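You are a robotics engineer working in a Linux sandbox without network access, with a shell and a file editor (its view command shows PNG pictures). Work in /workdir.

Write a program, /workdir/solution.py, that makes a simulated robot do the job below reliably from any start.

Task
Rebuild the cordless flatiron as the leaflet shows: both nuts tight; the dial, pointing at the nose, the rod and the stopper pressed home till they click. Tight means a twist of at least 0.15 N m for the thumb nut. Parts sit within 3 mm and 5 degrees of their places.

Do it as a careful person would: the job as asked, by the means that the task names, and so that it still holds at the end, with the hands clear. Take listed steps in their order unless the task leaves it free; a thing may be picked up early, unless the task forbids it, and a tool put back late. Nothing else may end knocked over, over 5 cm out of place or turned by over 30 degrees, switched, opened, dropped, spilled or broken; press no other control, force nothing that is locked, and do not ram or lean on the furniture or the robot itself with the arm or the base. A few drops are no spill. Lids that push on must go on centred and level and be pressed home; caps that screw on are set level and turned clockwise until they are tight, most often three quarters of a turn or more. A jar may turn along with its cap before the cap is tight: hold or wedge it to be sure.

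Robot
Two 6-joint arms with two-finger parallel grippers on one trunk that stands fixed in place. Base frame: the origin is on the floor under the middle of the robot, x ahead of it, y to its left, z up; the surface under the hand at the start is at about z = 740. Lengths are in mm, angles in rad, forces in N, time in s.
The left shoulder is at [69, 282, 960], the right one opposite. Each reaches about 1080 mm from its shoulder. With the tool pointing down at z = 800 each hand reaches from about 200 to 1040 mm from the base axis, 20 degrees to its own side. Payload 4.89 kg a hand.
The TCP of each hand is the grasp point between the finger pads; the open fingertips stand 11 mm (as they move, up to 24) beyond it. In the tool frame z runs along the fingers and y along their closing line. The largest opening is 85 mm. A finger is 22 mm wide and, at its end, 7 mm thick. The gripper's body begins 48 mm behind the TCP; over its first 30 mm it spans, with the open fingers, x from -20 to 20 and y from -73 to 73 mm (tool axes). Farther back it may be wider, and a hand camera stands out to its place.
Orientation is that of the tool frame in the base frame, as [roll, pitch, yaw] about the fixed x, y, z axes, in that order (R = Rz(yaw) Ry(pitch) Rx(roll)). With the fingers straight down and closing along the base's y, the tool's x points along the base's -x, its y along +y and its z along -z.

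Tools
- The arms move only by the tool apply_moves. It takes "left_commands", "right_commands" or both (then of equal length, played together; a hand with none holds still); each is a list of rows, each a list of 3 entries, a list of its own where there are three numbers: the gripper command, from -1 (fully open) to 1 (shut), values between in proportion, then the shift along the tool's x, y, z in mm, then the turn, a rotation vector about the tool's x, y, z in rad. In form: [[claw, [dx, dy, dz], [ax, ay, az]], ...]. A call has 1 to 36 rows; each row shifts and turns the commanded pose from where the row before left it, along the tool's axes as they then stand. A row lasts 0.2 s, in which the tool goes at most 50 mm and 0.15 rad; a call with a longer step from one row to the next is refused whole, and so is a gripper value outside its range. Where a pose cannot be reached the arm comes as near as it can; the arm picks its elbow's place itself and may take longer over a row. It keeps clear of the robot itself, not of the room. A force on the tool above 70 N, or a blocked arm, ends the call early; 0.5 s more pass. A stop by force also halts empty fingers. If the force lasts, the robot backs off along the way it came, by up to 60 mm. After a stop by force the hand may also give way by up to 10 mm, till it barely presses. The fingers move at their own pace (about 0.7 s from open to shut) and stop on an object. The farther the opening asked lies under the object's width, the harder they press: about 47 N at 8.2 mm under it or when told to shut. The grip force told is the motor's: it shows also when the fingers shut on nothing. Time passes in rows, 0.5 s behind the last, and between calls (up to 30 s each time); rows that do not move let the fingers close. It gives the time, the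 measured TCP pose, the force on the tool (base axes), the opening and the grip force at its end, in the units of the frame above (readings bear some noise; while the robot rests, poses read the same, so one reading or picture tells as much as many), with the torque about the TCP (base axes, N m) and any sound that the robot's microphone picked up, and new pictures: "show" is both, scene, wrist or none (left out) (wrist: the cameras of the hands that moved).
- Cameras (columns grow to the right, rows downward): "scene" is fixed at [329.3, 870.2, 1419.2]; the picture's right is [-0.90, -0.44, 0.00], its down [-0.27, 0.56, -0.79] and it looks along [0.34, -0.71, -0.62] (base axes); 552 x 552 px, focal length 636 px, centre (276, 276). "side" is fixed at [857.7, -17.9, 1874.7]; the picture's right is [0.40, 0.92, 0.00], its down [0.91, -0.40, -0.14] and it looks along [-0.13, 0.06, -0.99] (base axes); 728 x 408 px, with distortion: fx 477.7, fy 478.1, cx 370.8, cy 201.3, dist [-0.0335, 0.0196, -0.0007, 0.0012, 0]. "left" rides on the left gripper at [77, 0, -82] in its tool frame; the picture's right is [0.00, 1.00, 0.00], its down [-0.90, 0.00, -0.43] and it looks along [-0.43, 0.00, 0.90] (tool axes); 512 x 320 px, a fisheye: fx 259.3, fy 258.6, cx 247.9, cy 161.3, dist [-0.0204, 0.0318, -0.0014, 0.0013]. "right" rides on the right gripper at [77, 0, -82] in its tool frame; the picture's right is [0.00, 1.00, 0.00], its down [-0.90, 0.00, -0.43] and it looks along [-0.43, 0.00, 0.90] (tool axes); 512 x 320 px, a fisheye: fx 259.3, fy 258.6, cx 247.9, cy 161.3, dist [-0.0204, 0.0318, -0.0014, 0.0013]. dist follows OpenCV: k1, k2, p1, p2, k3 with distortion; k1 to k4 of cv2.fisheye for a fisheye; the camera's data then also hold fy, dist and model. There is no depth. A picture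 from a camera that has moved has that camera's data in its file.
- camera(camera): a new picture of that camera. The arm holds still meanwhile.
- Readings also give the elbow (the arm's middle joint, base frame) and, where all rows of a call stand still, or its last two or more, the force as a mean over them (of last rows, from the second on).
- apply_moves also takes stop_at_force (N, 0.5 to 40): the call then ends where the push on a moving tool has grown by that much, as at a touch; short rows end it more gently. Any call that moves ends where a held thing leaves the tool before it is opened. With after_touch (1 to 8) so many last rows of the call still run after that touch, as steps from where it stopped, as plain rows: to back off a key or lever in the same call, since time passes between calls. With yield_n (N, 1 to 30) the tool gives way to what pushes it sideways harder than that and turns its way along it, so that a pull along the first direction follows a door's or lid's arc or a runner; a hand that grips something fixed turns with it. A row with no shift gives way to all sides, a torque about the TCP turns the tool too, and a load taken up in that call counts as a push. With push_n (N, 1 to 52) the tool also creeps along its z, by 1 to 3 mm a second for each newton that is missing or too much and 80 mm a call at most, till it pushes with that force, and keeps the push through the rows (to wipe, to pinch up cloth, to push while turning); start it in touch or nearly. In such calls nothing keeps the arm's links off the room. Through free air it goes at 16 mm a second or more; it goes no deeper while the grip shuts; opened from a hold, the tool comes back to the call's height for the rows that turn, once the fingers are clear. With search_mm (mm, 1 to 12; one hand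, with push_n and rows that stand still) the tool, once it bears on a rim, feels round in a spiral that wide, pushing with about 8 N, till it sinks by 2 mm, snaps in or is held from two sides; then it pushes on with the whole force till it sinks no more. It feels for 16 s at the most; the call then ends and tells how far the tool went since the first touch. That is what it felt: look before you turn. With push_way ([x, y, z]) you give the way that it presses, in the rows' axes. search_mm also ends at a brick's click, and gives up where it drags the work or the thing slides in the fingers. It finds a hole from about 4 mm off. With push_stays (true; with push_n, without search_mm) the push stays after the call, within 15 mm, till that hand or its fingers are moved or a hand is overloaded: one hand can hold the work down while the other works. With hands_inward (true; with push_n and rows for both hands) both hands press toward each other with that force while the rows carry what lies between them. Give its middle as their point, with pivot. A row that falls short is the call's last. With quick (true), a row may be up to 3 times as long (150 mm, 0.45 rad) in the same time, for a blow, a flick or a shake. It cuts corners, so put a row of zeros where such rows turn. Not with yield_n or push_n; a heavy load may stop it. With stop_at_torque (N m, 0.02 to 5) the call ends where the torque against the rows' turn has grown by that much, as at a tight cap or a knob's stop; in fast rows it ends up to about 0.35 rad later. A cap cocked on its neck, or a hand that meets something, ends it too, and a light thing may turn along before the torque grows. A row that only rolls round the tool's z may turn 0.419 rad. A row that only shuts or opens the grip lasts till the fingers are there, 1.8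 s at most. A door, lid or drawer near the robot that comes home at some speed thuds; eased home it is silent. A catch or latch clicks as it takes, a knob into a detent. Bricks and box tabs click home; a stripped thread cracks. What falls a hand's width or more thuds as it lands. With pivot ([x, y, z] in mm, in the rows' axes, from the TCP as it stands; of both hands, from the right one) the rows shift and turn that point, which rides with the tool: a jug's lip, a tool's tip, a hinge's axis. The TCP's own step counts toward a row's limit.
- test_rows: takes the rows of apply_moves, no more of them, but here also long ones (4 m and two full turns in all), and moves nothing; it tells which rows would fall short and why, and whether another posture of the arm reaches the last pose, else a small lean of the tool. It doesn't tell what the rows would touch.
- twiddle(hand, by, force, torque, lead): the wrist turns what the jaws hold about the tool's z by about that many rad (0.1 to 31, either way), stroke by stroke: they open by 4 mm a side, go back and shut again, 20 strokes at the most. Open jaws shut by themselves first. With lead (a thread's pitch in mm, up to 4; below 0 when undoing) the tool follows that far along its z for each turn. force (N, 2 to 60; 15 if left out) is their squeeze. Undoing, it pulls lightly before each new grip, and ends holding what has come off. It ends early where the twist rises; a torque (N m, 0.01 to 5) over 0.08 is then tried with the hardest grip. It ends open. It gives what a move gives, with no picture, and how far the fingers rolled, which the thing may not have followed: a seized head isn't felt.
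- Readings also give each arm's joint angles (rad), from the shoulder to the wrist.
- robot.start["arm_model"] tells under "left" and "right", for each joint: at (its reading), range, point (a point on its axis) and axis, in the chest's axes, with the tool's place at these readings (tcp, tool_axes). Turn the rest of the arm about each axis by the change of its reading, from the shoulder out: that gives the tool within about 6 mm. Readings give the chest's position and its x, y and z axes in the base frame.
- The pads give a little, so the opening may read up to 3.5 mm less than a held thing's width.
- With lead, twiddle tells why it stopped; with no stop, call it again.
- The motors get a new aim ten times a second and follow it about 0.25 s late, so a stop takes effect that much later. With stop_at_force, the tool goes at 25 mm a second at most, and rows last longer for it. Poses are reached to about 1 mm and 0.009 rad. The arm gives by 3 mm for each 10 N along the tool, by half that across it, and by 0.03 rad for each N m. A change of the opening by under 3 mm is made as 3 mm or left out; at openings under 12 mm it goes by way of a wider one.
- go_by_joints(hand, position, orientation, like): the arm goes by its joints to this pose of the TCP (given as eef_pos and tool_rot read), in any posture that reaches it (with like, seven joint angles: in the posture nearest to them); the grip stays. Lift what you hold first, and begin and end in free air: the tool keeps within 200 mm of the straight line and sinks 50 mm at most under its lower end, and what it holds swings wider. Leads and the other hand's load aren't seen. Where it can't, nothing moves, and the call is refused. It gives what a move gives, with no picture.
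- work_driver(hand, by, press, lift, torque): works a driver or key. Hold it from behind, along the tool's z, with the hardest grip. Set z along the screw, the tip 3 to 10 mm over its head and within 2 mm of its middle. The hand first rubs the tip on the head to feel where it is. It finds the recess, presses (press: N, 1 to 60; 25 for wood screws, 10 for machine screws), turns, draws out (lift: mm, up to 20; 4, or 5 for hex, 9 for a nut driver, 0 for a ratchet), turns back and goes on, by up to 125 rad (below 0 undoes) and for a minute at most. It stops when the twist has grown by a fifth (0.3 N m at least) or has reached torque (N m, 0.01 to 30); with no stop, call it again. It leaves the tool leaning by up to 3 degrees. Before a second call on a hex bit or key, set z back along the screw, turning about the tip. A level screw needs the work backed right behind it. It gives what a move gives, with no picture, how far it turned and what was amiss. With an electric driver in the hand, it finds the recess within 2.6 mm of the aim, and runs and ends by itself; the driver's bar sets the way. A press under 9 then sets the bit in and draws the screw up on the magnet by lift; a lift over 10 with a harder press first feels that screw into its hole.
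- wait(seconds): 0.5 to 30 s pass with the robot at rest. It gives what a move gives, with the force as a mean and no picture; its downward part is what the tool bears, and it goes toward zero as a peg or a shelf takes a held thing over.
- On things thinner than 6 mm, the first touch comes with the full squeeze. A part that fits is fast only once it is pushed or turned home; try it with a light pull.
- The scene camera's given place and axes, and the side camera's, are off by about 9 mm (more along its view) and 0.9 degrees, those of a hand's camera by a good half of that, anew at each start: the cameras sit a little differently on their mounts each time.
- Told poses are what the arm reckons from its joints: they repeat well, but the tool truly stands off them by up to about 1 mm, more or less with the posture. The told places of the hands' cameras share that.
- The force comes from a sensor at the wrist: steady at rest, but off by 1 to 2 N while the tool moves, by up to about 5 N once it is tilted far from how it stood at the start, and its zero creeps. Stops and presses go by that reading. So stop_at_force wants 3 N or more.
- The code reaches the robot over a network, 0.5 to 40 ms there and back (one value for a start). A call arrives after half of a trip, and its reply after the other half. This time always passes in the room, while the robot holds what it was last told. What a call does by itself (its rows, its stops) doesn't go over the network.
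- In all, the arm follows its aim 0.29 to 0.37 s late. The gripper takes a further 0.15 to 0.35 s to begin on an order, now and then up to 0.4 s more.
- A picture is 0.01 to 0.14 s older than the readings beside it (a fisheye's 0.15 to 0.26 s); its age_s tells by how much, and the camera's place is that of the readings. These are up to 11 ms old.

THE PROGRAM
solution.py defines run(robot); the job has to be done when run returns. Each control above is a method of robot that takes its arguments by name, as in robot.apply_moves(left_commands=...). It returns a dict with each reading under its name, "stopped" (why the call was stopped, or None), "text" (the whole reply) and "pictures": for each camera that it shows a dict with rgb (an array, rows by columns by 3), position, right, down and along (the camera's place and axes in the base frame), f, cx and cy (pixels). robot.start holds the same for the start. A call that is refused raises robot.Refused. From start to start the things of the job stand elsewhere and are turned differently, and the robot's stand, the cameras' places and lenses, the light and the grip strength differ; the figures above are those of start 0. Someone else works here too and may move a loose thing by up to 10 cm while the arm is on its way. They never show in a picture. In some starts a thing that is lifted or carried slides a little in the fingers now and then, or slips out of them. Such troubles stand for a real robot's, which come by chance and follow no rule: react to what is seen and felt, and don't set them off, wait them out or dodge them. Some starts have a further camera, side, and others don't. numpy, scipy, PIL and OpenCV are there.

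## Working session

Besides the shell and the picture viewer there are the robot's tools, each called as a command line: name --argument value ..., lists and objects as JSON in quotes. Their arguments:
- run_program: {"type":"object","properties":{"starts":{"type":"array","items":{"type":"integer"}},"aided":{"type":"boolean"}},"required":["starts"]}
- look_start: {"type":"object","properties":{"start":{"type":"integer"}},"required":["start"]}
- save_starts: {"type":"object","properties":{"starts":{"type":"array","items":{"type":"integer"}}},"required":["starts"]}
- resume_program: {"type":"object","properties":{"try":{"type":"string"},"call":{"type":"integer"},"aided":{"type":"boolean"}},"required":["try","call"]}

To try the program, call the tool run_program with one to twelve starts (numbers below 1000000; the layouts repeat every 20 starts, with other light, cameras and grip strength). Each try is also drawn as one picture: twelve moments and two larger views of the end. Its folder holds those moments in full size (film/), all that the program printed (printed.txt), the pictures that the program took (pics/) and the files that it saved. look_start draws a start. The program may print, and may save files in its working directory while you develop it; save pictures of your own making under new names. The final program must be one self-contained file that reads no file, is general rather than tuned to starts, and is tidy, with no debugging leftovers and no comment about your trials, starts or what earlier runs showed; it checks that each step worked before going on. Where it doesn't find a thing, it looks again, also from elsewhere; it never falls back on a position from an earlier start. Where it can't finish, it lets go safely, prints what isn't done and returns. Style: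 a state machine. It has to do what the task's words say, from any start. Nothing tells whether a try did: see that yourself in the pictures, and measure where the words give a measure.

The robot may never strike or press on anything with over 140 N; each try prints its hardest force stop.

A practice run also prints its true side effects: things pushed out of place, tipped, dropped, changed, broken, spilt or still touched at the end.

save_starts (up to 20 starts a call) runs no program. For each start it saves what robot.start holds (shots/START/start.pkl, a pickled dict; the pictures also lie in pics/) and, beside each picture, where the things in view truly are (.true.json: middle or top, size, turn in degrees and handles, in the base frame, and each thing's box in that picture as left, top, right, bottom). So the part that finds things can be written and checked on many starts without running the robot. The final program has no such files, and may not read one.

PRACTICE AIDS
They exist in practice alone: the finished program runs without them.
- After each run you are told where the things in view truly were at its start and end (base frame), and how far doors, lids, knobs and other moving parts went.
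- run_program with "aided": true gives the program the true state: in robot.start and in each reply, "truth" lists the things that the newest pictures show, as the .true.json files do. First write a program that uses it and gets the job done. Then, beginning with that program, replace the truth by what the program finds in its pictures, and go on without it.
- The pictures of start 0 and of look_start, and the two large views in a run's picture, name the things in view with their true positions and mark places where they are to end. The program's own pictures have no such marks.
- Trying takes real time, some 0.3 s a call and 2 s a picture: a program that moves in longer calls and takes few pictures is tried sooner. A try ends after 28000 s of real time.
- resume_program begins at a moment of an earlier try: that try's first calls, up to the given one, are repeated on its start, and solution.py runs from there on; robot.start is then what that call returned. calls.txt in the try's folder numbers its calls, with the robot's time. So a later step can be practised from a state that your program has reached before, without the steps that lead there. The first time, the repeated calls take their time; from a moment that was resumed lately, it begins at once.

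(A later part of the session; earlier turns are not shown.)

run_program --starts '[608,609,610,611,612,613,614,615,616,617,618,619]' --aided false

```text
start 608: the program ran to its end; ended at 1077 s after 474 calls; force stops 0; side effects: none; picture: runs/019_start608/film.png
truly, at the start (base frame, mm): soleplate middle [824.0, -28.0, 795.0], turned 13.0 degrees; steam gasket middle [736.0, -354.0, 751.0], turned -4.0 degrees; iron skirt middle [844.0, 261.0, 759.0], turned 12.0 degrees; water tank middle [755.0, 360.0, 773.0], turned 12.0 degrees; heel block middle [740.0, 514.0, 767.0], turned -169.0 degrees; iron handle middle [930.0, -277.0, 754.0], turned -73.0 degrees; thermostat dial middle [755.0, -174.0, 746.0], turned 8.0 degrees; thumb nut middle [802.0, -326.0, 754.0], turned 120.0 degrees; thumb nut middle [792.0, -379.0, 754.0], turned -57.0 degrees; anti-scale rod middle [866.0, -318.0, 754.0], turned -154.0 degrees; filler stopper middle [753.0, -304.0, 755.0], turned -2.0 degrees; fittings tray middle [834.0, -305.0, 753.0], turned -73.0 degrees
truly, at the end (base frame, mm): soleplate middle [602.0, 0.0, 795.0], turned -1.0 degrees; steam gasket middle [583.0, 0.0, 755.0], turned 50.0 degrees; iron skirt middle [604.0, 0.0, 763.0], turned -1.0 degrees; water tank middle [552.0, 0.0, 797.0], turned 0.0 degrees; heel block middle [702.0, -1.0, 797.0], turned 180.0 degrees; iron handle middle [628.0, -1.0, 833.0], turned -1.0 degrees; thermostat dial middle [641.0, -1.0, 777.0], turned -2.0 degrees; thumb nut middle [701.0, -1.0, 849.0], turned 71.0 degrees; thumb nut middle [554.0, 0.0, 849.0], turned -100.0 degrees; anti-scale rod middle [583.0, 0.0, 831.0], turned 170.0 degrees; filler stopper middle [522.0, 0.0, 801.0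], turned 64.0 degrees
The iron is rebuilt: both nuts are tight; the dial, the stopper and the rod have clicked.

start 609: the program ran to its end; ended at 1119 s after 496 calls; force stops 0; side effects: none; picture: runs/019_start609/film.png
truly, at the start (base frame, mm): soleplate middle [653.0, 18.0, 795.0], turned 145.0 degrees; steam gasket middle [561.0, -358.0, 751.0], turned 170.0 degrees; iron skirt middle [694.0, 261.0, 759.0], turned 12.0 degrees; water tank middle [729.0, 406.0, 773.0], turned -168.0 degrees; heel block middle [567.0, 455.0, 767.0], turned 12.0 degrees; iron handle middle [776.0, -311.0, 754.0], turned -78.0 degrees; thermostat dial middle [623.0, -267.0, 752.0], turned 5.0 degrees; thumb nut middle [678.0, -316.0, 754.0], turned -109.0 degrees; thumb nut middle [631.0, -338.0, 754.0], turned -174.0 degrees; anti-scale rod middle [710.0, -435.0, 756.0], turned 94.0 degrees; filler stopper middle [580.0, -387.0, 755.0], turned -156.0 degrees; fittings tray middle [678.0, -332.0, 753.0], turned -78.0 degrees; housing tray middle [683.0, 310.0, 745.0], turned -78.0 degrees
truly, at the end (base frame, mm): soleplate middle [604.0, 3.0, 795.0], turned 2.0 degrees; steam gasket middle [584.0, 3.0, 755.0], turned -93.0 degrees; iron skirt middle [605.0, 4.0, 763.0], turned 2.0 degrees; water tank middle [554.0, 1.0, 797.0], turned 2.0 degrees; heel block middle [703.0, 8.0, 797.0], turned 2.0 degrees; iron handle middle [630.0, 4.0, 833.0], turned 3.0 degrees; thermostat dial middle [643.0, 5.0, 777.0], turned 3.0 degrees; thumb nut middle [556.0, 2.0, 849.0], turned -138.0 degrees; thumb nut middle [703.0, 7.0, 849.0], turned 140.0 degrees; anti-scale rod middle [584.0, 2.0, 831.0], turned 159.0 degrees; filler stopper middle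 [525.0, 0.0, 801.0], turned -144.0 degrees; fittings tray middle [678.0, -332.0, 753.0], turned -78.0 degrees; housing tray middle [683.0, 310.0, 745.0], turned -78.0 degrees
The iron is rebuilt: both nuts are tight; the dial, the stopper and the rod have clicked.

start 610: the program ran to its end; ended at 1194 s after 547 calls; force stops 0; side effects: none; picture: runs/019_start610/film.png
truly, at the start (base frame, mm): soleplate middle [625.0, -21.0, 795.0], turned -4.0 degrees; steam gasket middle [580.0, -358.0, 751.0], turned -70.0 degrees; iron skirt middle [683.0, 260.0, 759.0], turned -15.0 degrees; water tank middle [728.0, 533.0, 767.0], turned -132.0 degrees; heel block middle [753.0, 366.0, 773.0], turned -65.0 degrees; iron handle middle [764.0, -313.0, 754.0], turned -84.0 degrees; thermostat dial middle [593.0, -290.0, 752.0], turned 68.0 degrees; thumb nut middle [535.0, -236.0, 754.0], turned 10.0 degrees; thumb nut middle [686.0, -266.0, 754.0], turned -168.0 degrees; anti-scale rod middle [643.0, -434.0, 754.0], turned 134.0 degrees; filler stopper middle [544.0, -433.0, 755.0], turned -61.0 degrees; fittings tray middle [665.0, -322.0, 753.0], turned -84.0 degrees; housing tray middle [695.0, 309.0, 745.0], turned -105.0 degrees
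truly, at the end (base frame, mm): soleplate middle [602.0, 1.0, 795.0], turned -1.0 degrees; steam gasket middle [583.0, 1.0, 755.0], turned 18.0 degrees; iron skirt middle [603.0, 1.0, 763.0], turned -1.0 degrees; water tank middle [552.0, 2.0, 797.0], turned 0.0 degrees; heel block middle [702.0, -1.0, 797.0], turned 179.0 degrees; iron handle middle [628.0, 0.0, 833.0], turned -1.0 degrees; thermostat dial middle [641.0, 0.0, 777.0], turned -1.0 degrees; thumb nut middle [701.0, -1.0, 849.0], turned -8.0 degrees; thumb nut middle [554.0, 2.0, 849.0], turned 168.0 degrees; anti-scale rod middle [583.0, 1.0, 831.0], turned 166.0 degrees; filler stopper middle [523.0, 2.0, 801.0], turned -173.0 degrees; fittings tray middle [665.0, -322.0, 753.0], turned -84.0 degrees; housing tray middle [695.0, 309.0, 745.0], turned -105.0 degrees
The iron is rebuilt: both nuts are tight; the dial, the stopper and the rod have clicked.

start 611: the program ran to its end; ended at 1095 s after 499 calls; force stops 0; side effects: none; picture: runs/019_start611/film.png
truly, at the start (base frame, mm): soleplate middle [646.0, 52.0, 795.0], turned -23.0 degrees; steam gasket middle [576.0, -297.0, 751.0], turned -104.0 degrees; iron skirt middle [646.0, 310.0, 759.0], turned 15.0 degrees; water tank middle [553.0, 405.0, 773.0], turned 15.0 degrees; heel block middle [689.0, 440.0, 773.0], turned -75.0 degrees; iron handle middle [780.0, -239.0, 754.0], turned -78.0 degrees; thermostat dial middle [629.0, -239.0, 752.0], turned -152.0 degrees; thumb nut middle [708.0, -363.0, 754.0], turned -123.0 degrees; thumb nut middle [642.0, -126.0, 748.0], turned 98.0 degrees; anti-scale rod middle [674.0, -292.0, 754.0], turned -51.0 degrees; filler stopper middle [545.0, -428.0,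 749.0], turned 33.0 degrees; fittings tray middle [682.0, -260.0, 753.0], turned -78.0 degrees; housing tray middle [633.0, 358.0, 745.0], turned -75.0 degrees
truly, at the end (base frame, mm): soleplate middle [600.0, 9.0, 795.0], turned -1.0 degrees; steam gasket middle [580.0, 10.0, 755.0], turned -65.0 degrees; iron skirt middle [601.0, 8.0, 763.0], turned -1.0 degrees; water tank middle [550.0, 10.0, 797.0], turned -1.0 degrees; heel block middle [699.0, 6.0, 797.0], turned 179.0 degrees; iron handle middle [626.0, 8.0, 833.0], turned -1.0 degrees; thermostat dial middle [639.0, 8.0, 777.0], turned -1.0 degrees; thumb nut middle [552.0, 10.0, 849.0], turned -76.0 degrees; thumb nut middle [699.0, 6.0, 849.0], turned 26.0 degrees; anti-scale rod middle [580.0, 9.0, 831.0], turned 168.0 degrees; filler stopper middle [520.0, 10.0, 801.0], turned 60.0 degrees; housing tray middle [633.0, 358.0, 745.0], turned -75.0 degrees; fittings tray middle [682.0, -260.0, 753.0], turned -78.0 degrees
The iron is rebuilt: both nuts are tight; the dial, the stopper and the rod have clicked.

start 612: the program ran to its end; ended at 1110 s after 492 calls; force stops 0; side effects: none; picture: runs/019_start612/film.png
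truly, at the start (base frame, mm): soleplate middle [655.0, 25.0, 795.0], turned -23.0 degrees; steam gasket middle [569.0, -312.0, 751.0], turned 30.0 degrees; iron skirt middle [628.0, 263.0, 759.0], turned 4.0 degrees; water tank middle [554.0, 373.0, 773.0], turned 4.0 degrees; heel block middle [564.0, 484.0, 767.0], turned -159.0 degrees; iron handle middle [776.0, -279.0, 754.0], turned 96.0 degrees; thermostat dial middle [610.0, -251.0, 752.0], turned 167.0 degrees; thumb nut middle [578.0, -180.0, 748.0], turned 110.0 degrees; thumb nut middle [728.0, -382.0, 754.0], turned 112.0 degrees; anti-scale rod middle [620.0, -324.0, 754.0], turned 56.0 degrees; filler stopper middle [517.0, -423.0, 749.0], turned -103.0 degrees; housing tray middle [624.0, 313.0, 745.0], turned -86.0 degrees; fittings tray middle [678.0, -305.0, 753.0], turned -82.0 degrees
truly, at the end (base frame, mm): soleplate middle [600.0, -2.0, 795.0], turned -1.0 degrees; steam gasket middle [580.0, -2.0, 755.0], turned 87.0 degrees; iron skirt middle [601.0, -2.0, 763.0], turned -1.0 degrees; water tank middle [550.0, -1.0, 797.0], turned 0.0 degrees; heel block middle [700.0, -3.0, 797.0], turned 179.0 degrees; iron handle middle [626.0, -2.0, 833.0], turned -1.0 degrees; thermostat dial middle [639.0, -3.0, 777.0], turned 0.0 degrees; thumb nut middle [699.0, -4.0, 849.0], turned 67.0 degrees; thumb nut middle [552.0, -1.0, 849.0], turned 72.0 degrees; anti-scale rod middle [581.0, -2.0, 831.0], turned 157.0 degrees; filler stopper middle [521.0, -1.0, 801.0], turned 169.0 degrees; housing tray middle [624.0, 313.0, 745.0], turned -86.0 degrees; fittings tray middle [678.0, -305.0, 753.0], turned -82.0 degrees
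The iron is rebuilt: both nuts are tight; the dial, the stopper and the rod have clicked.

start 613: the program ran to its end; ended at 1381 s after 675 calls; force stops 0; side effects: none; picture: runs/019_start613/film.png
truly, at the start (base frame, mm): soleplate middle [831.0, 56.0, 795.0], turned 82.0 degrees; steam gasket middle [659.0, -268.0, 751.0], turned -123.0 degrees; iron skirt middle [797.0, 319.0, 759.0], turned 12.0 degrees; water tank middle [708.0, 418.0, 773.0], turned 12.0 degrees; heel block middle [782.0, 459.0, 773.0], turned -166.0 degrees; iron handle middle [873.0, -230.0, 754.0], turned -75.0 degrees; thermostat dial middle [730.0, -199.0, 752.0], turned -75.0 degrees; thumb nut middle [714.0, -268.0, 754.0], turned 113.0 degrees; thumb nut middle [807.0, -388.0, 748.0], turned 12.0 degrees; anti-scale rod middle [821.0, -316.0, 754.0], turned -89.0 degrees; filler stopper middle [695.0, -383.0, 755.0], turned -116.0 degrees; fittings tray middle [776.0, -255.0, 753.0], turned -75.0 degrees
truly, at the end (base frame, mm): soleplate middle [602.0, 3.0, 795.0], turned 1.0 degrees; steam gasket middle [582.0, 3.0, 755.0], turned -108.0 degrees; iron skirt middle [603.0, 3.0, 763.0], turned 0.0 degrees; water tank middle [552.0, 3.0, 797.0], turned 0.0 degrees; heel block middle [702.0, 4.0, 797.0], turned 180.0 degrees; iron handle middle [628.0, 3.0, 833.0], turned 1.0 degrees; thermostat dial middle [641.0, 3.0, 777.0], turned 1.0 degrees; thumb nut middle [554.0, 2.0, 849.0], turned 83.0 degrees; thumb nut middle [701.0, 4.0, 849.0], turned 12.0 degrees; anti-scale rod middle [583.0, 3.0, 831.0], turned 175.0 degrees; filler stopper middle [522.0, 3.0, 801.0], turned 157.0 degrees
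The iron is rebuilt: both nuts are tight; the dial, the stopper and the rod have clicked.

start 614: the program ran to its end; ended at 1252 s after 561 calls; force stops 0; side effects: none; picture: runs/019_start614/film.png
truly, at the start (base frame, mm): soleplate middle [739.0, -56.0, 795.0], turned -24.0 degrees; steam gasket middle [666.0, -399.0, 751.0], turned 80.0 degrees; iron skirt middle [750.0, 207.0, 759.0], turned 10.0 degrees; water tank middle [746.0, 347.0, 773.0], turned 5.0 degrees; heel block middle [810.0, 474.0, 767.0], turned 128.0 degrees; iron handle middle [885.0, -327.0, 754.0], turned -75.0 degrees; thermostat dial middle [742.0, -297.0, 752.0], turned -75.0 degrees; thumb nut middle [737.0, -385.0, 754.0], turned 14.0 degrees; thumb nut middle [824.0, -363.0, 754.0], turned -103.0 degrees; anti-scale rod middle [800.0, -462.0, 756.0], turned 146.0 degrees; filler stopper middle [690.0, -463.0, 755.0], turned 20.0 degrees; fittings tray middle [788.0, -352.0, 753.0], turned -75.0 degrees; housing tray middle [741.0, 256.0, 745.0], turned -80.0 degrees
truly, at the end (base frame, mm): soleplate middle [602.0, -24.0, 795.0], turned -1.0 degrees; steam gasket middle [582.0, -23.0, 755.0], turned 74.0 degrees; iron skirt middle [603.0, -24.0, 763.0], turned -1.0 degrees; water tank middle [552.0, -23.0, 797.0], turned -1.0 degrees; heel block middle [701.0, -26.0, 797.0], turned -1.0 degrees; iron handle middle [628.0, -24.0, 833.0], turned -1.0 degrees; thermostat dial middle [641.0, -25.0, 777.0], turned -1.0 degrees; thumb nut middle [701.0, -26.0, 849.0], turned -99.0 degrees; thumb nut middle [554.0, -23.0, 849.0], turned -128.0 degrees; anti-scale rod middle [582.0, -23.0, 831.0], turned -174.0 degrees; filler stopper middle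 [522.0, -22.0, 801.0], turned 153.0 degrees
The iron is rebuilt: both nuts are tight; the dial, the stopper and the rod have clicked.

start 615: the program ran to its end; ended at 1118 s after 514 calls; force stops 0; side effects: none; picture: runs/019_start615/film.png
truly, at the start (base frame, mm): soleplate middle [758.0, 6.0, 795.0], turned 106.0 degrees; steam gasket middle [670.0, -344.0, 751.0], turned 31.0 degrees; iron skirt middle [794.0, 261.0, 759.0], turned 12.0 degrees; water tank middle [705.0, 360.0, 773.0], turned 12.0 degrees; heel block middle [697.0, 452.0, 767.0], turned 132.0 degrees; iron handle middle [879.0, -289.0, 754.0], turned -78.0 degrees; thermostat dial middle [712.0, -255.0, 752.0], turned 15.0 degrees; thumb nut middle [774.0, -215.0, 754.0], turned -67.0 degrees; thumb nut middle [815.0, -303.0, 754.0], turned -78.0 degrees; anti-scale rod middle [770.0, -317.0, 754.0], turned 7.0 degrees; filler stopper middle [678.0, -439.0, 755.0], turned -106.0 degrees; fittings tray middle [781.0, -310.0, 753.0], turned -78.0 degrees
truly, at the end (base frame, mm): soleplate middle [601.0, 1.0, 795.0], turned 1.0 degrees; steam gasket middle [581.0, 1.0, 755.0], turned 88.0 degrees; iron skirt middle [603.0, 1.0, 763.0], turned 1.0 degrees; water tank middle [551.0, 0.0, 797.0], turned 1.0 degrees; heel block middle [701.0, 3.0, 797.0], turned -179.0 degrees; iron handle middle [627.0, 2.0, 833.0], turned 1.0 degrees; thermostat dial middle [640.0, 2.0, 777.0], turned 2.0 degrees; thumb nut middle [700.0, 3.0, 849.0], turned -166.0 degrees; thumb nut middle [553.0, 0.0, 849.0], turned -99.0 degrees; anti-scale rod middle [582.0, 1.0, 831.0], turned 173.0 degrees; filler stopper middle [522.0, -1.0, 801.0], turned 171.0 degrees
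The iron is rebuilt: both nuts are tight; the dial, the stopper and the rod have clicked.

start 616: the program ran to its end; ended at 1296 s after 632 calls; force stops 0; side effects: none; picture: runs/019_start616/film.png
truly, at the start (base frame, mm): soleplate middle [756.0, 101.0, 795.0], turned -2.0 degrees; steam gasket middle [710.0, -286.0, 751.0], turned -58.0 degrees; iron skirt middle [839.0, 319.0, 759.0], turned 13.0 degrees; water tank middle [748.0, 416.0, 773.0], turned 13.0 degrees; heel block middle [846.0, 441.0, 773.0], turned 77.0 degrees; iron handle middle [931.0, -229.0, 754.0], turned -81.0 degrees; thermostat dial middle [792.0, -185.0, 752.0], turned -81.0 degrees; thumb nut middle [828.0, -265.0, 754.0], turned -70.0 degrees; thumb nut middle [830.0, -146.0, 754.0], turned -120.0 degrees; anti-scale rod middle [773.0, -256.0, 754.0], turned -46.0 degrees; filler stopper middle [761.0, -291.0, 755.0], turned 36.0 degrees; housing tray middle [827.0, 367.0, 745.0], turned -77.0 degrees; fittings tray middle [832.0, -245.0, 753.0], turned -81.0 degrees
truly, at the end (base frame, mm): soleplate middle [602.0, -3.0, 795.0], turned 0.0 degrees; steam gasket middle [583.0, -3.0, 755.0], turned -21.0 degrees; iron skirt middle [604.0, -3.0, 763.0], turned 0.0 degrees; water tank middle [552.0, -3.0, 797.0], turned 0.0 degrees; heel block middle [701.0, -2.0, 797.0], turned 0.0 degrees; iron handle middle [629.0, -2.0, 833.0], turned 0.0 degrees; thermostat dial middle [641.0, -3.0, 777.0], turned -3.0 degrees; thumb nut middle [554.0, -3.0, 849.0], turned -137.0 degrees; thumb nut middle [701.0, -2.0, 849.0], turned 160.0 degrees; anti-scale rod middle [583.0, -3.0, 831.0], turned 168.0 degrees; filler stopper middle [523.0, -3.0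, 801.0], turned -173.0 degrees
The iron is rebuilt: both nuts are tight; the dial, the stopper and the rod have clicked.

start 617: the program ran to its end; ended at 1089 s after 495 calls; force stops 0; side effects: none; picture: runs/019_start617/film.png
truly, at the start (base frame, mm): soleplate middle [645.0, 42.0, 795.0], turned 133.0 degrees; steam gasket middle [566.0, -232.0, 751.0], turned -83.0 degrees; iron skirt middle [714.0, 311.0, 759.0], turned 12.0 degrees; water tank middle [625.0, 410.0, 773.0], turned 12.0 degrees; heel block middle [572.0, 493.0, 767.0], turned -132.0 degrees; iron handle middle [774.0, -276.0, 754.0], turned -83.0 degrees; thermostat dial middle [637.0, -228.0, 752.0], turned -83.0 degrees; thumb nut middle [596.0, -293.0, 754.0], turned 34.0 degrees; thumb nut middle [628.0, -317.0, 754.0], turned -136.0 degrees; anti-scale rod middle [705.0, -347.0, 754.0], turned -38.0 degrees; filler stopper middle [588.0, -322.0, 755.0], turned 88.0 degrees; housing tray middle [703.0, 360.0, 745.0], turned -78.0 degrees; fittings tray middle [675.0, -288.0, 753.0], turned -83.0 degrees
truly, at the end (base frame, mm): soleplate middle [601.0, 0.0, 795.0], turned 3.0 degrees; steam gasket middle [581.0, -1.0, 755.0], turned -55.0 degrees; iron skirt middle [603.0, 0.0, 763.0], turned 3.0 degrees; water tank middle [551.0, -2.0, 797.0], turned 2.0 degrees; heel block middle [701.0, 5.0, 797.0], turned -177.0 degrees; iron handle middle [627.0, 1.0, 833.0], turned 3.0 degrees; thermostat dial middle [640.0, 2.0, 777.0], turned 3.0 degrees; thumb nut middle [700.0, 5.0, 849.0], turned -118.0 degrees; thumb nut middle [553.0, -2.0, 849.0], turned -122.0 degrees; anti-scale rod middle [582.0, -1.0, 831.0], turned -168.0 degrees; filler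 stopper middle [522.0, -4.0, 801.0], turned -24.0 degrees; fittings tray middle [675.0, -288.0, 753.0], turned -83.0 degrees; housing tray middle [703.0, 360.0, 745.0], turned -78.0 degrees
The iron is rebuilt: both nuts are tight; the dial, the stopper and the rod have clicked.

start 618: the program ran to its end; ended at 1111 s after 489 calls; force stops 0; side effects: none; picture: runs/019_start618/film.png
truly, at the start (base frame, mm): soleplate middle [599.0, -39.0, 795.0], turned 70.0 degrees; steam gasket middle [497.0, -382.0, 751.0], turned -57.0 degrees; iron skirt middle [644.0, 211.0, 759.0], turned 12.0 degrees; water tank middle [555.0, 310.0, 773.0], turned 12.0 degrees; heel block middle [554.0, 395.0, 767.0], turned -69.0 degrees; iron handle middle [730.0, -339.0, 754.0], turned -78.0 degrees; thermostat dial middle [582.0, -352.0, 752.0], turned -3.0 degrees; thumb nut middle [587.0, -268.0, 754.0], turned -97.0 degrees; thumb nut middle [637.0, -463.0, 754.0], turned -180.0 degrees; anti-scale rod middle [676.0, -390.0, 754.0], turned 67.0 degrees; filler stopper middle [516.0, -469.0, 755.0], turned -62.0 degrees; fittings tray middle [632.0, -360.0, 753.0], turned -78.0 degrees; housing tray middle [633.0, 260.0, 745.0], turned -78.0 degrees; leaflet middle [876.0, -50.0, 873.0], turned -90.0 degrees
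truly, at the end (base frame, mm): soleplate middle [593.0, -17.0, 795.0], turned 1.0 degrees; steam gasket middle [574.0, -18.0, 755.0], turned -57.0 degrees; iron skirt middle [595.0, -17.0, 763.0], turned 1.0 degrees; water tank middle [543.0, -18.0, 797.0], turned 1.0 degrees; heel block middle [693.0, -15.0, 797.0], turned -179.0 degrees; iron handle middle [619.0, -17.0, 833.0], turned 1.0 degrees; thermostat dial middle [632.0, -16.0, 777.0], turned 1.0 degrees; thumb nut middle [545.0, -18.0, 849.0], turned -47.0 degrees; thumb nut middle [692.0, -15.0, 849.0], turned 160.0 degrees; anti-scale rod middle [574.0, -18.0, 831.0], turned -168.0 degrees; filler stopper middle [514.0, -19.0, 801.0], turned 46.0 degrees; fittings tray middle [632.0, -360.0, 753.0], turned -78.0 degrees; housing tray middle [633.0, 260.0, 745.0], turned -78.0 degrees; pink napkin middle [355.0, 681.0, 760.0], its own corners [[352.0, 669.0, 740.0], [341.0, 628.0, 741.0], [415.0, 624.0, 741.0], [378.0, 756.0, 741.0]], 20% lying open; yellow napkin middle [545.0, 638.0, 754.0], its own corners [[605.0, 729.0, 752.0], [556.0, 674.0, 741.0], [474.0, 528.0, 742.0], [518.0, 703.0, 741.0]], 29% lying open
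The iron is rebuilt: both nuts are tight; the dial, the stopper and the rod have clicked.

start 619: the program ran to its end; ended at 1164 s after 535 calls; force stops 0; side effects: none; picture: runs/019_start619/film.png
truly, at the start (base frame, mm): soleplate middle [735.0, 40.0, 795.0], turned -95.0 degrees; steam gasket middle [591.0, -390.0, 751.0], turned 136.0 degrees; iron skirt middle [725.0, 318.0, 759.0], turned 8.0 degrees; water tank middle [643.0, 422.0, 773.0], turned 8.0 degrees; heel block middle [782.0, 442.0, 773.0], turned -82.0 degrees; iron handle middle [802.0, -237.0, 754.0], turned -78.0 degrees; thermostat dial middle [648.0, -202.0, 752.0], turned -91.0 degrees; thumb nut middle [700.0, -165.0, 754.0], turned 77.0 degrees; thumb nut middle [656.0, -128.0, 748.0], turned -13.0 degrees; anti-scale rod middle [675.0, -353.0, 754.0], turned 72.0 degrees; filler stopper middle [630.0, -273.0, 755.0], turned 133.0 degrees; fittings tray middle [704.0, -258.0, 753.0], turned -78.0 degrees; housing tray middle [717.0, 367.0, 745.0], turned -82.0 degrees
truly, at the end (base frame, mm): soleplate middle [603.0, 5.0, 795.0], turned -1.0 degrees; steam gasket middle [583.0, 5.0, 755.0], turned -129.0 degrees; iron skirt middle [604.0, 5.0, 763.0], turned -1.0 degrees; water tank middle [553.0, 5.0, 797.0], turned -1.0 degrees; heel block middle [703.0, 4.0, 797.0], turned 180.0 degrees; iron handle middle [629.0, 4.0, 833.0], turned -1.0 degrees; thermostat dial middle [642.0, 4.0, 777.0], turned 0.0 degrees; thumb nut middle [555.0, 5.0, 849.0], turned 41.0 degrees; thumb nut middle [702.0, 3.0, 849.0], turned -57.0 degrees; anti-scale rod middle [583.0, 5.0, 831.0], turned 170.0 degrees; filler stopper middle [523.0, 5.0, 801.0],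 turned 178.0 degrees
The iron is rebuilt: both nuts are tight; the dial, the stopper and the rod have clicked.
```

```bash
cd /workdir; md5sum solution.py; wc solution.py; ls runs | tail -15; cat dev/pv.py; for s in 608 609 610 611 612 613 614 615 616 617 618 619; do echo "== $s"; cat runs/019_start$s/printed.txt; wc -l < runs/019_start$s/calls.txt; done
```

```text
7148b108e09d06bacf536d7872932a85  solution.py
  2210  12897 107285 solution.py
018_start536
018_start537
018_start542
019_start608
019_start609
019_start610
019_start611
019_start612
019_start613
019_start614
019_start615
019_start616
019_start617
019_start618
019_start619
import sys,glob,cv2,numpy as np,os
ims=[]
for a in sys.argv[2:]:
    s,ns=a.split(':')
    for r in ns.split(','):
        lo,hi=(list(map(int,r.split('-')))*2)[:2]
        for f in sorted(glob.glob(f'/workdir/runs/{int(sys.argv[1]):03d}_start{s}/pics/*t.png')):
            n=int(os.path.basename(f).split('_')[0])
            if lo<=n<=hi:
                im=cv2.imread(f); cv2.putText(im,f'{s} {os.path.basename(f)[:-4]}',(3,14),0,.5,(0,255,0),1,cv2.LINE_AA); ims.append(im)
c=3
while len(ims)%c: ims.append(ims[0]*0)
cv2.imwrite('/workdir/m.png',np.vstack([np.hstack(ims[i:i+c]) for i in range(0,len(ims),c)]))
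== 608
The iron is rebuilt: both nuts are tight; the dial, the stopper and the rod have clicked.
474
== 609
The iron is rebuilt: both nuts are tight; the dial, the stopper and the rod have clicked.
496
== 610
The iron is rebuilt: both nuts are tight; the dial, the stopper and the rod have clicked.
547
== 611
The iron is rebuilt: both nuts are tight; the dial, the stopper and the rod have clicked.
499
== 612
The iron is rebuilt: both nuts are tight; the dial, the stopper and the rod have clicked.
492
== 613
The iron is rebuilt: both nuts are tight; the dial, the stopper and the rod have clicked.
675
== 614
The iron is rebuilt: both nuts are tight; the dial, the stopper and the rod have clicked.
561
== 615
The iron is rebuilt: both nuts are tight; the dial, the stopper and the rod have clicked.
514
== 616
The iron is rebuilt: both nuts are tight; the dial, the stopper and the rod have clicked.
632
== 617
The iron is rebuilt: both nuts are tight; the dial, the stopper and the rod have clicked.
495
== 618
The iron is rebuilt: both nuts are tight; the dial, the stopper and the rod have clicked.
489
== 619
The iron is rebuilt: both nuts are tight; the dial, the stopper and the rod have clicked.
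535
```

View /workdir/runs/019_start613/film.png

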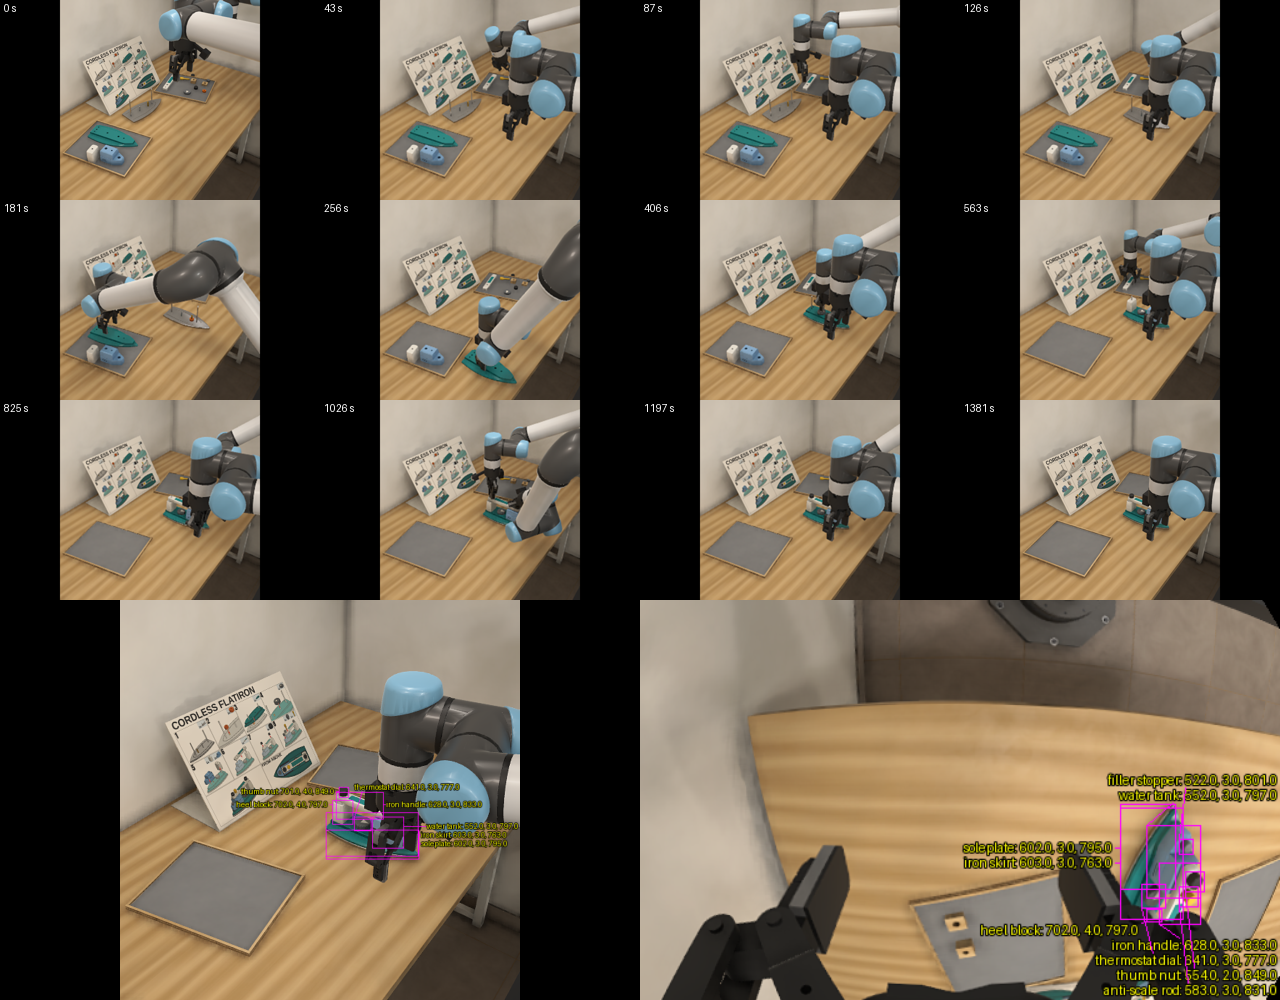

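```bash
cd /workdir; ls runs/019_start613; head -30 runs/019_start613/calls.txt; for s in 608 609 610 611 612 613 614 615 616 617 618 619; do echo $s $(ls runs/019_start$s/pics/*.png | wc -l); done; ls runs/019_start613/pics | head -20; cat dev/build.sh; cat dev/dbg.py | head -80
```

```text
calls.txt
film
film.png
pics
printed.txt
solution.py
1 2.1 s apply_moves
2 4.2 s apply_moves
3 4.2 s camera
4 6.3 s apply_moves
5 6.3 s camera
6 8.4 s apply_moves
7 8.4 s camera
8 10.5 s apply_moves
9 10.5 s camera
10 12.6 s apply_moves
11 12.6 s camera
12 15.1 s apply_moves
13 16.4 s apply_moves
14 16.4 s camera
15 18.4 s apply_moves
16 18.5 s camera
17 20.5 s apply_moves
18 20.6 s camera
19 22.6 s apply_moves
20 22.6 s camera
21 24.7 s apply_moves
22 24.7 s camera
23 37.6 s apply_moves
24 37.6 s camera
25 40.9 s apply_moves
26 40.9 s camera
27 43.0 s apply_moves
28 43.0 s camera
29 46.3 s apply_moves
30 46.3 s camera
608 121
609 126
610 138
611 123
612 127
613 159
614 137
615 127
616 153
617 124
618 124
619 133
000_left.json
000_left.png
000_right.json
000_right.png
000_scene.json
000_scene.png
000_side.json
000_side.png
003_left.json
003_left.png
006_left.json
006_left.png
008_left.json
008_left.png
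010_left.json
010_left.png
013_left.json
013_left.png
016_right.json
016_right.png
#!/bin/sh
cd /workdir/dev && cat src/[0-9]*.py > sol.py && cat sol.py $1 > ../solution.py


# ---- development logging
import pickle,time as _t,traceback,re
np.set_printoptions(precision=1,suppress=True,linewidth=200)
_L=[]; _P=[]; _TR={}
TN={'soleplate':'soleplate','skirt':'iron skirt','tank':'water tank','heel block':'heel block','handle':'iron handle','dial':'thermostat dial','gasket':'steam gasket','front nut':'thumb nut','rear nut':'thumb nut','rod':'anti-scale rod','stopper':'filler stopper'}
def log(*a):
    with open('log.txt','a') as f: print(*[round(float(x),2) if isinstance(x,(float,np.floating)) else x for x in a],file=f)
def ps(T): return f"{T[:3,3]} r{turn_of(T)/DEG}"
class Spy:
    def __init__(s,r): s.r=r; s.start=r.start; s.Refused=r.Refused; s.n=0; s.t=0; s.job=None; s.state=''
    def __getattr__(s,name):
        def call(**k):
            s.n+=1; r=getattr(s.r,name)(**k); s.t=r.get('time',s.t)
            if r.get('truth'): _TR['last']=r['truth']
            if name=='camera':
                a=s.job.arms[k['camera']=='right']; p=dict(r['pictures'][a.side]); p.update(rgb=cv2.imencode('.png',p['rgb'])[1],n=s.n,state=s.state,name=s.job.name if s.job.to_do else '',cam=a.side,tool=a.tool,width=a.width,truth=r.get('truth'),mount=a.camera.mount,cast=a.camera.cast,load=None if a.load is None else a.load.pose,things={n:(t.pose,t.score,t.shape is FITTINGS_TRAY) for n,t in s.job.room.things.items()},built=s.job.room.built); _P.append(p)
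            else:
                h=k.get('hand') or ('left' if 'left_commands' in k else 'right'); o={a:b for a,b in k.items() if 'commands' not in a and a not in('hand','push_way')}
                extra=[l for l in r['text'].split('\n') if not re.match(r'(time|left_|right_|chest|\w+ joints allow|truth)',l)]
                rows=k.get(h+'_commands',[]); still=len(rows)==1 and not any(rows[0][1])
                if o or extra or still: log(f'    [{s.n}]',o or '','z',r[h+'_eef_pos'][2],'F',np.array(r[h+'_force']),'w',r[h+'_width'],'g',r[h+'_finger_force'],re.sub(r'; the commanded pose[^|]*| \(\w+ hand\)|the force on the tool changed by as much as was asked','',' | '.join(extra))[:400])
            return r
        return call
def _truth(name,c,R=np.eye(3)):
    t=[t for t in _TR.get('last',[]) if t['name']==TN[name]]
    if not t: return ''
    t=min(t,key=lambda t:length(t['centre']-c)); return f"err {(c-t['centre'])@R} true yaw {t['yaw']} tilt {t['tilt']}"
def _wrap(name,after=None,state=False):
    f=getattr(Job,name)
    def g(self,*a,**k):
        if state: self.robot.state=name; log(f'[{self.robot.n}] t={self.robot.t:.0f} cpu={_t.process_time():.0f}',name.upper(),self.name if self.to_do else '',self.arm.side[0])
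        try: r=f(self,*a,**k)
        except (Setback,self.robot.Refused) as e:
            if state: log('  SETBACK',name,e)
            raise
        if after: after(self,r)
        return r
    setattr(Job,name,g)
def _found(j,r):
    if r is State.SEARCH: log('  SETBACK find (missing)')
    if r is State.PLAN: t=j.room.things[j.name]; log('  found',t.centre,'yaw',yaw_of(t.pose)/DEG,'tilt',np.arccos(np.clip(t.pose[2,2],-1,1))/DEG,'score',t.score,_truth(j.name,t.centre))
for _s in State:
    if _s is not State.DONE: _wrap(_s.name.lower(),{'FIND':_found}.get(_s.name),True)
_wrap('plan',lambda j,r:log('  SETBACK plan (turn to)',j.name) if r is State.FIND else log('  plan NUDGE from',j.step.push[0][:3,3],'by',(j.step.push[1]-j.step.push[0])[:3,3]) if r is State.NUDGE else log('  plan',j.step.purpose.name,'pitch',j.step.grasp.pitch,'cost',j.step.grasp.cost,'yaw',attitude(grasping_tool(j.room.things[j.name],j.step.grasp))[0]/DEG,'lee',leeway(j.room,j.arm,grasping_tool(j.room.things[j.name],j.step.grasp),j.step.grasp.width,(j.name,))[1]))
_wrap('check_load',lambda j,r:log('  load',moved(j.arm.load.pose,j.arm.load.shape.centre)-moved(inverse(j.step.grasp.pose),j.arm.load.shape.centre),'r',turn_of(j.arm.load.pose@j.step.grasp.pose)/DEG,j.arm.load.score,_truth(j.name,moved(j.arm.tool@j.arm.load.pose,j.arm.load.shape.centre),j.arm.tool[:3,:3])))
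_wrap('find_on_iron',lambda j,r:log('  seated',ps(inverse(j.seat)@r.pose),r.score,_truth(j.name,r.centre)))
_wrap('locate_iron',lambda j,r:log('  iron',j.iron.pose[:3,3],yaw_of(j.iron.pose)/DEG,j.iron.score,_truth('soleplate',moved(j.iron.pose,SOLEPLATE.centre))))
def run(robot):
    spy=Spy(robot); job=spy.job=Job(spy)
    try: job.run()
    except Exception: log(traceback.format_exc()); print(traceback.format_exc()[-300:])
    pickle.dump(_P,open('views.pkl','wb'))
```

```bash
cd /workdir; grep -n "print(" solution.py; grep -n "^class \|^def " solution.py | head -150
```

```text
961:def footprint(thing, margin=0.0):
975:        inner, edge, near, far = (footprint(Thing(shape, pose), margin) for margin in (0, 4, 16, 48))
2203:            print(f"Not done: {', '.join(self.to_do)} ({self.step.trouble}).")
2205:            print("The iron is rebuilt: both nuts are tight; the dial, the stopper and the rod have clicked.")
29:def frame(xyz=(0, 0, 0), turn=(0, 0, 0)):
38:def inverse(pose):
42:def moved(pose, points):
46:def shifted(pose, by):
50:def turned(pose, turn, about):
55:def turn_of(pose):
59:def yaw_of(pose):
63:def length(vector):
67:def unit(vector):
72:def wrapped(angle, period=2 * np.pi):
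76:def swing(start, end):
82:def gap(first, second):
87:def tool_pose(xyz, yaw=0.0, lean=(0, 0, 0)):
92:def attitude(tool):
98:class Shape:
169:class Thing:
204:def box(xs, ys, zs):
208:def circle(radius, z, x=0.0, y=0.0, sides=16):
214:def bore(radius, top, x=0.0):
219:def lathe(profile, x=0.0, y=0.0, sides=24):
224:def mirrored(*layers):
229:def rounded(start, end, half_width, radius):
235:def rectangle(xs, ys, z):
250:def sole_outline(nose, heel, scale=1.0):
254:def pin(radius, foot, top, x, y=0.0):
320:class Paint:
344:class Kind:
379:def fingertip(width):
385:def gripper_shape(width):
403:def finger_shape(width):
416:class Grasp:
434:def grasps(point, width, yaws, tips, pitches=(0, 12, 30), cost=0.0):
445:def straight(*depths):
456:class Part:
519:def assembled(names):
526:def alike(name, pose):
532:def misplacement(name, pose, seat):
539:def unrolled(pose):
555:class Camera:
573:class View:
709:def disc(radius):
713:def sample(image, pixels, kind=cv2.INTER_LINEAR):
717:def outline(view, thing):
734:class Matches:
777:def solve(matches, rows, prior_offset, prior_spread, reach):
792:def support(thing, views, others=()):
812:def fit(thing, views, freedom, others=(), reaches=(5, 3, 2), axes=np.eye(3)):
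826:def likeliest(things):
830:def evidence(thing, views):
835:def settle(thing, views, usual, wider, jolts, others=(), axes=np.eye(3), gain=0.12):
844:def agreement(view, thing, shifts):
857:def shading(view, thing, shifts):
874:def scan(views, shape, poses, radius, keep=3, rating=agreement):
890:def fit_by_shading(thing, views):
897:def sighting(view, thing, others, radius):
907:def calibrate(camera, views, things, others):
939:def cell_of(point):
943:def cells_near(thing, margin):
949:def chart(views, paint, z, known=()):
961:def footprint(thing, margin=0.0):
971:def blobs(share, shape, poses, allowed):
987:def best_views(views, thing, others=(), count=3):
995:def shows_chamfer(gasket, view):
1004:def shows_thread(nut, view):
1014:def resting(shape, turn, yaw=0.0, place=(0, 0, 0)):
1020:def rest_poses(kind, rests):
1042:class Setback(Exception):
1046:class Arm:
1228:class Room:
1510:def leeway(room, arm, tool, width, ignore):
1525:def strain(arm, tool):
1531:def cheapest(options, surcharge):
1541:def choose_release(room, arm, name, grasp_pose, width, goals):
1547:def grasping_tool(thing, grasp):
1553:def choose_grasp(room, arm, name, candidates, goals, ignore=()):
1566:def choose_nudge(room, arm, name, ignore=()):
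1593:def choose_brace(room, arm, point, away):
1609:def view_pose(target, distance, yaw=0.0, back=0.0, off_axis=0.0):
1616:def viewpoints_around(thing):
1623:def viewpoints_beside(tool, side):
1628:def choose_viewpoints(room, arm, thing, candidates, count=2):
1665:class State(Enum):
1684:class Step:
1705:class Job:
2209:def run(robot):
```

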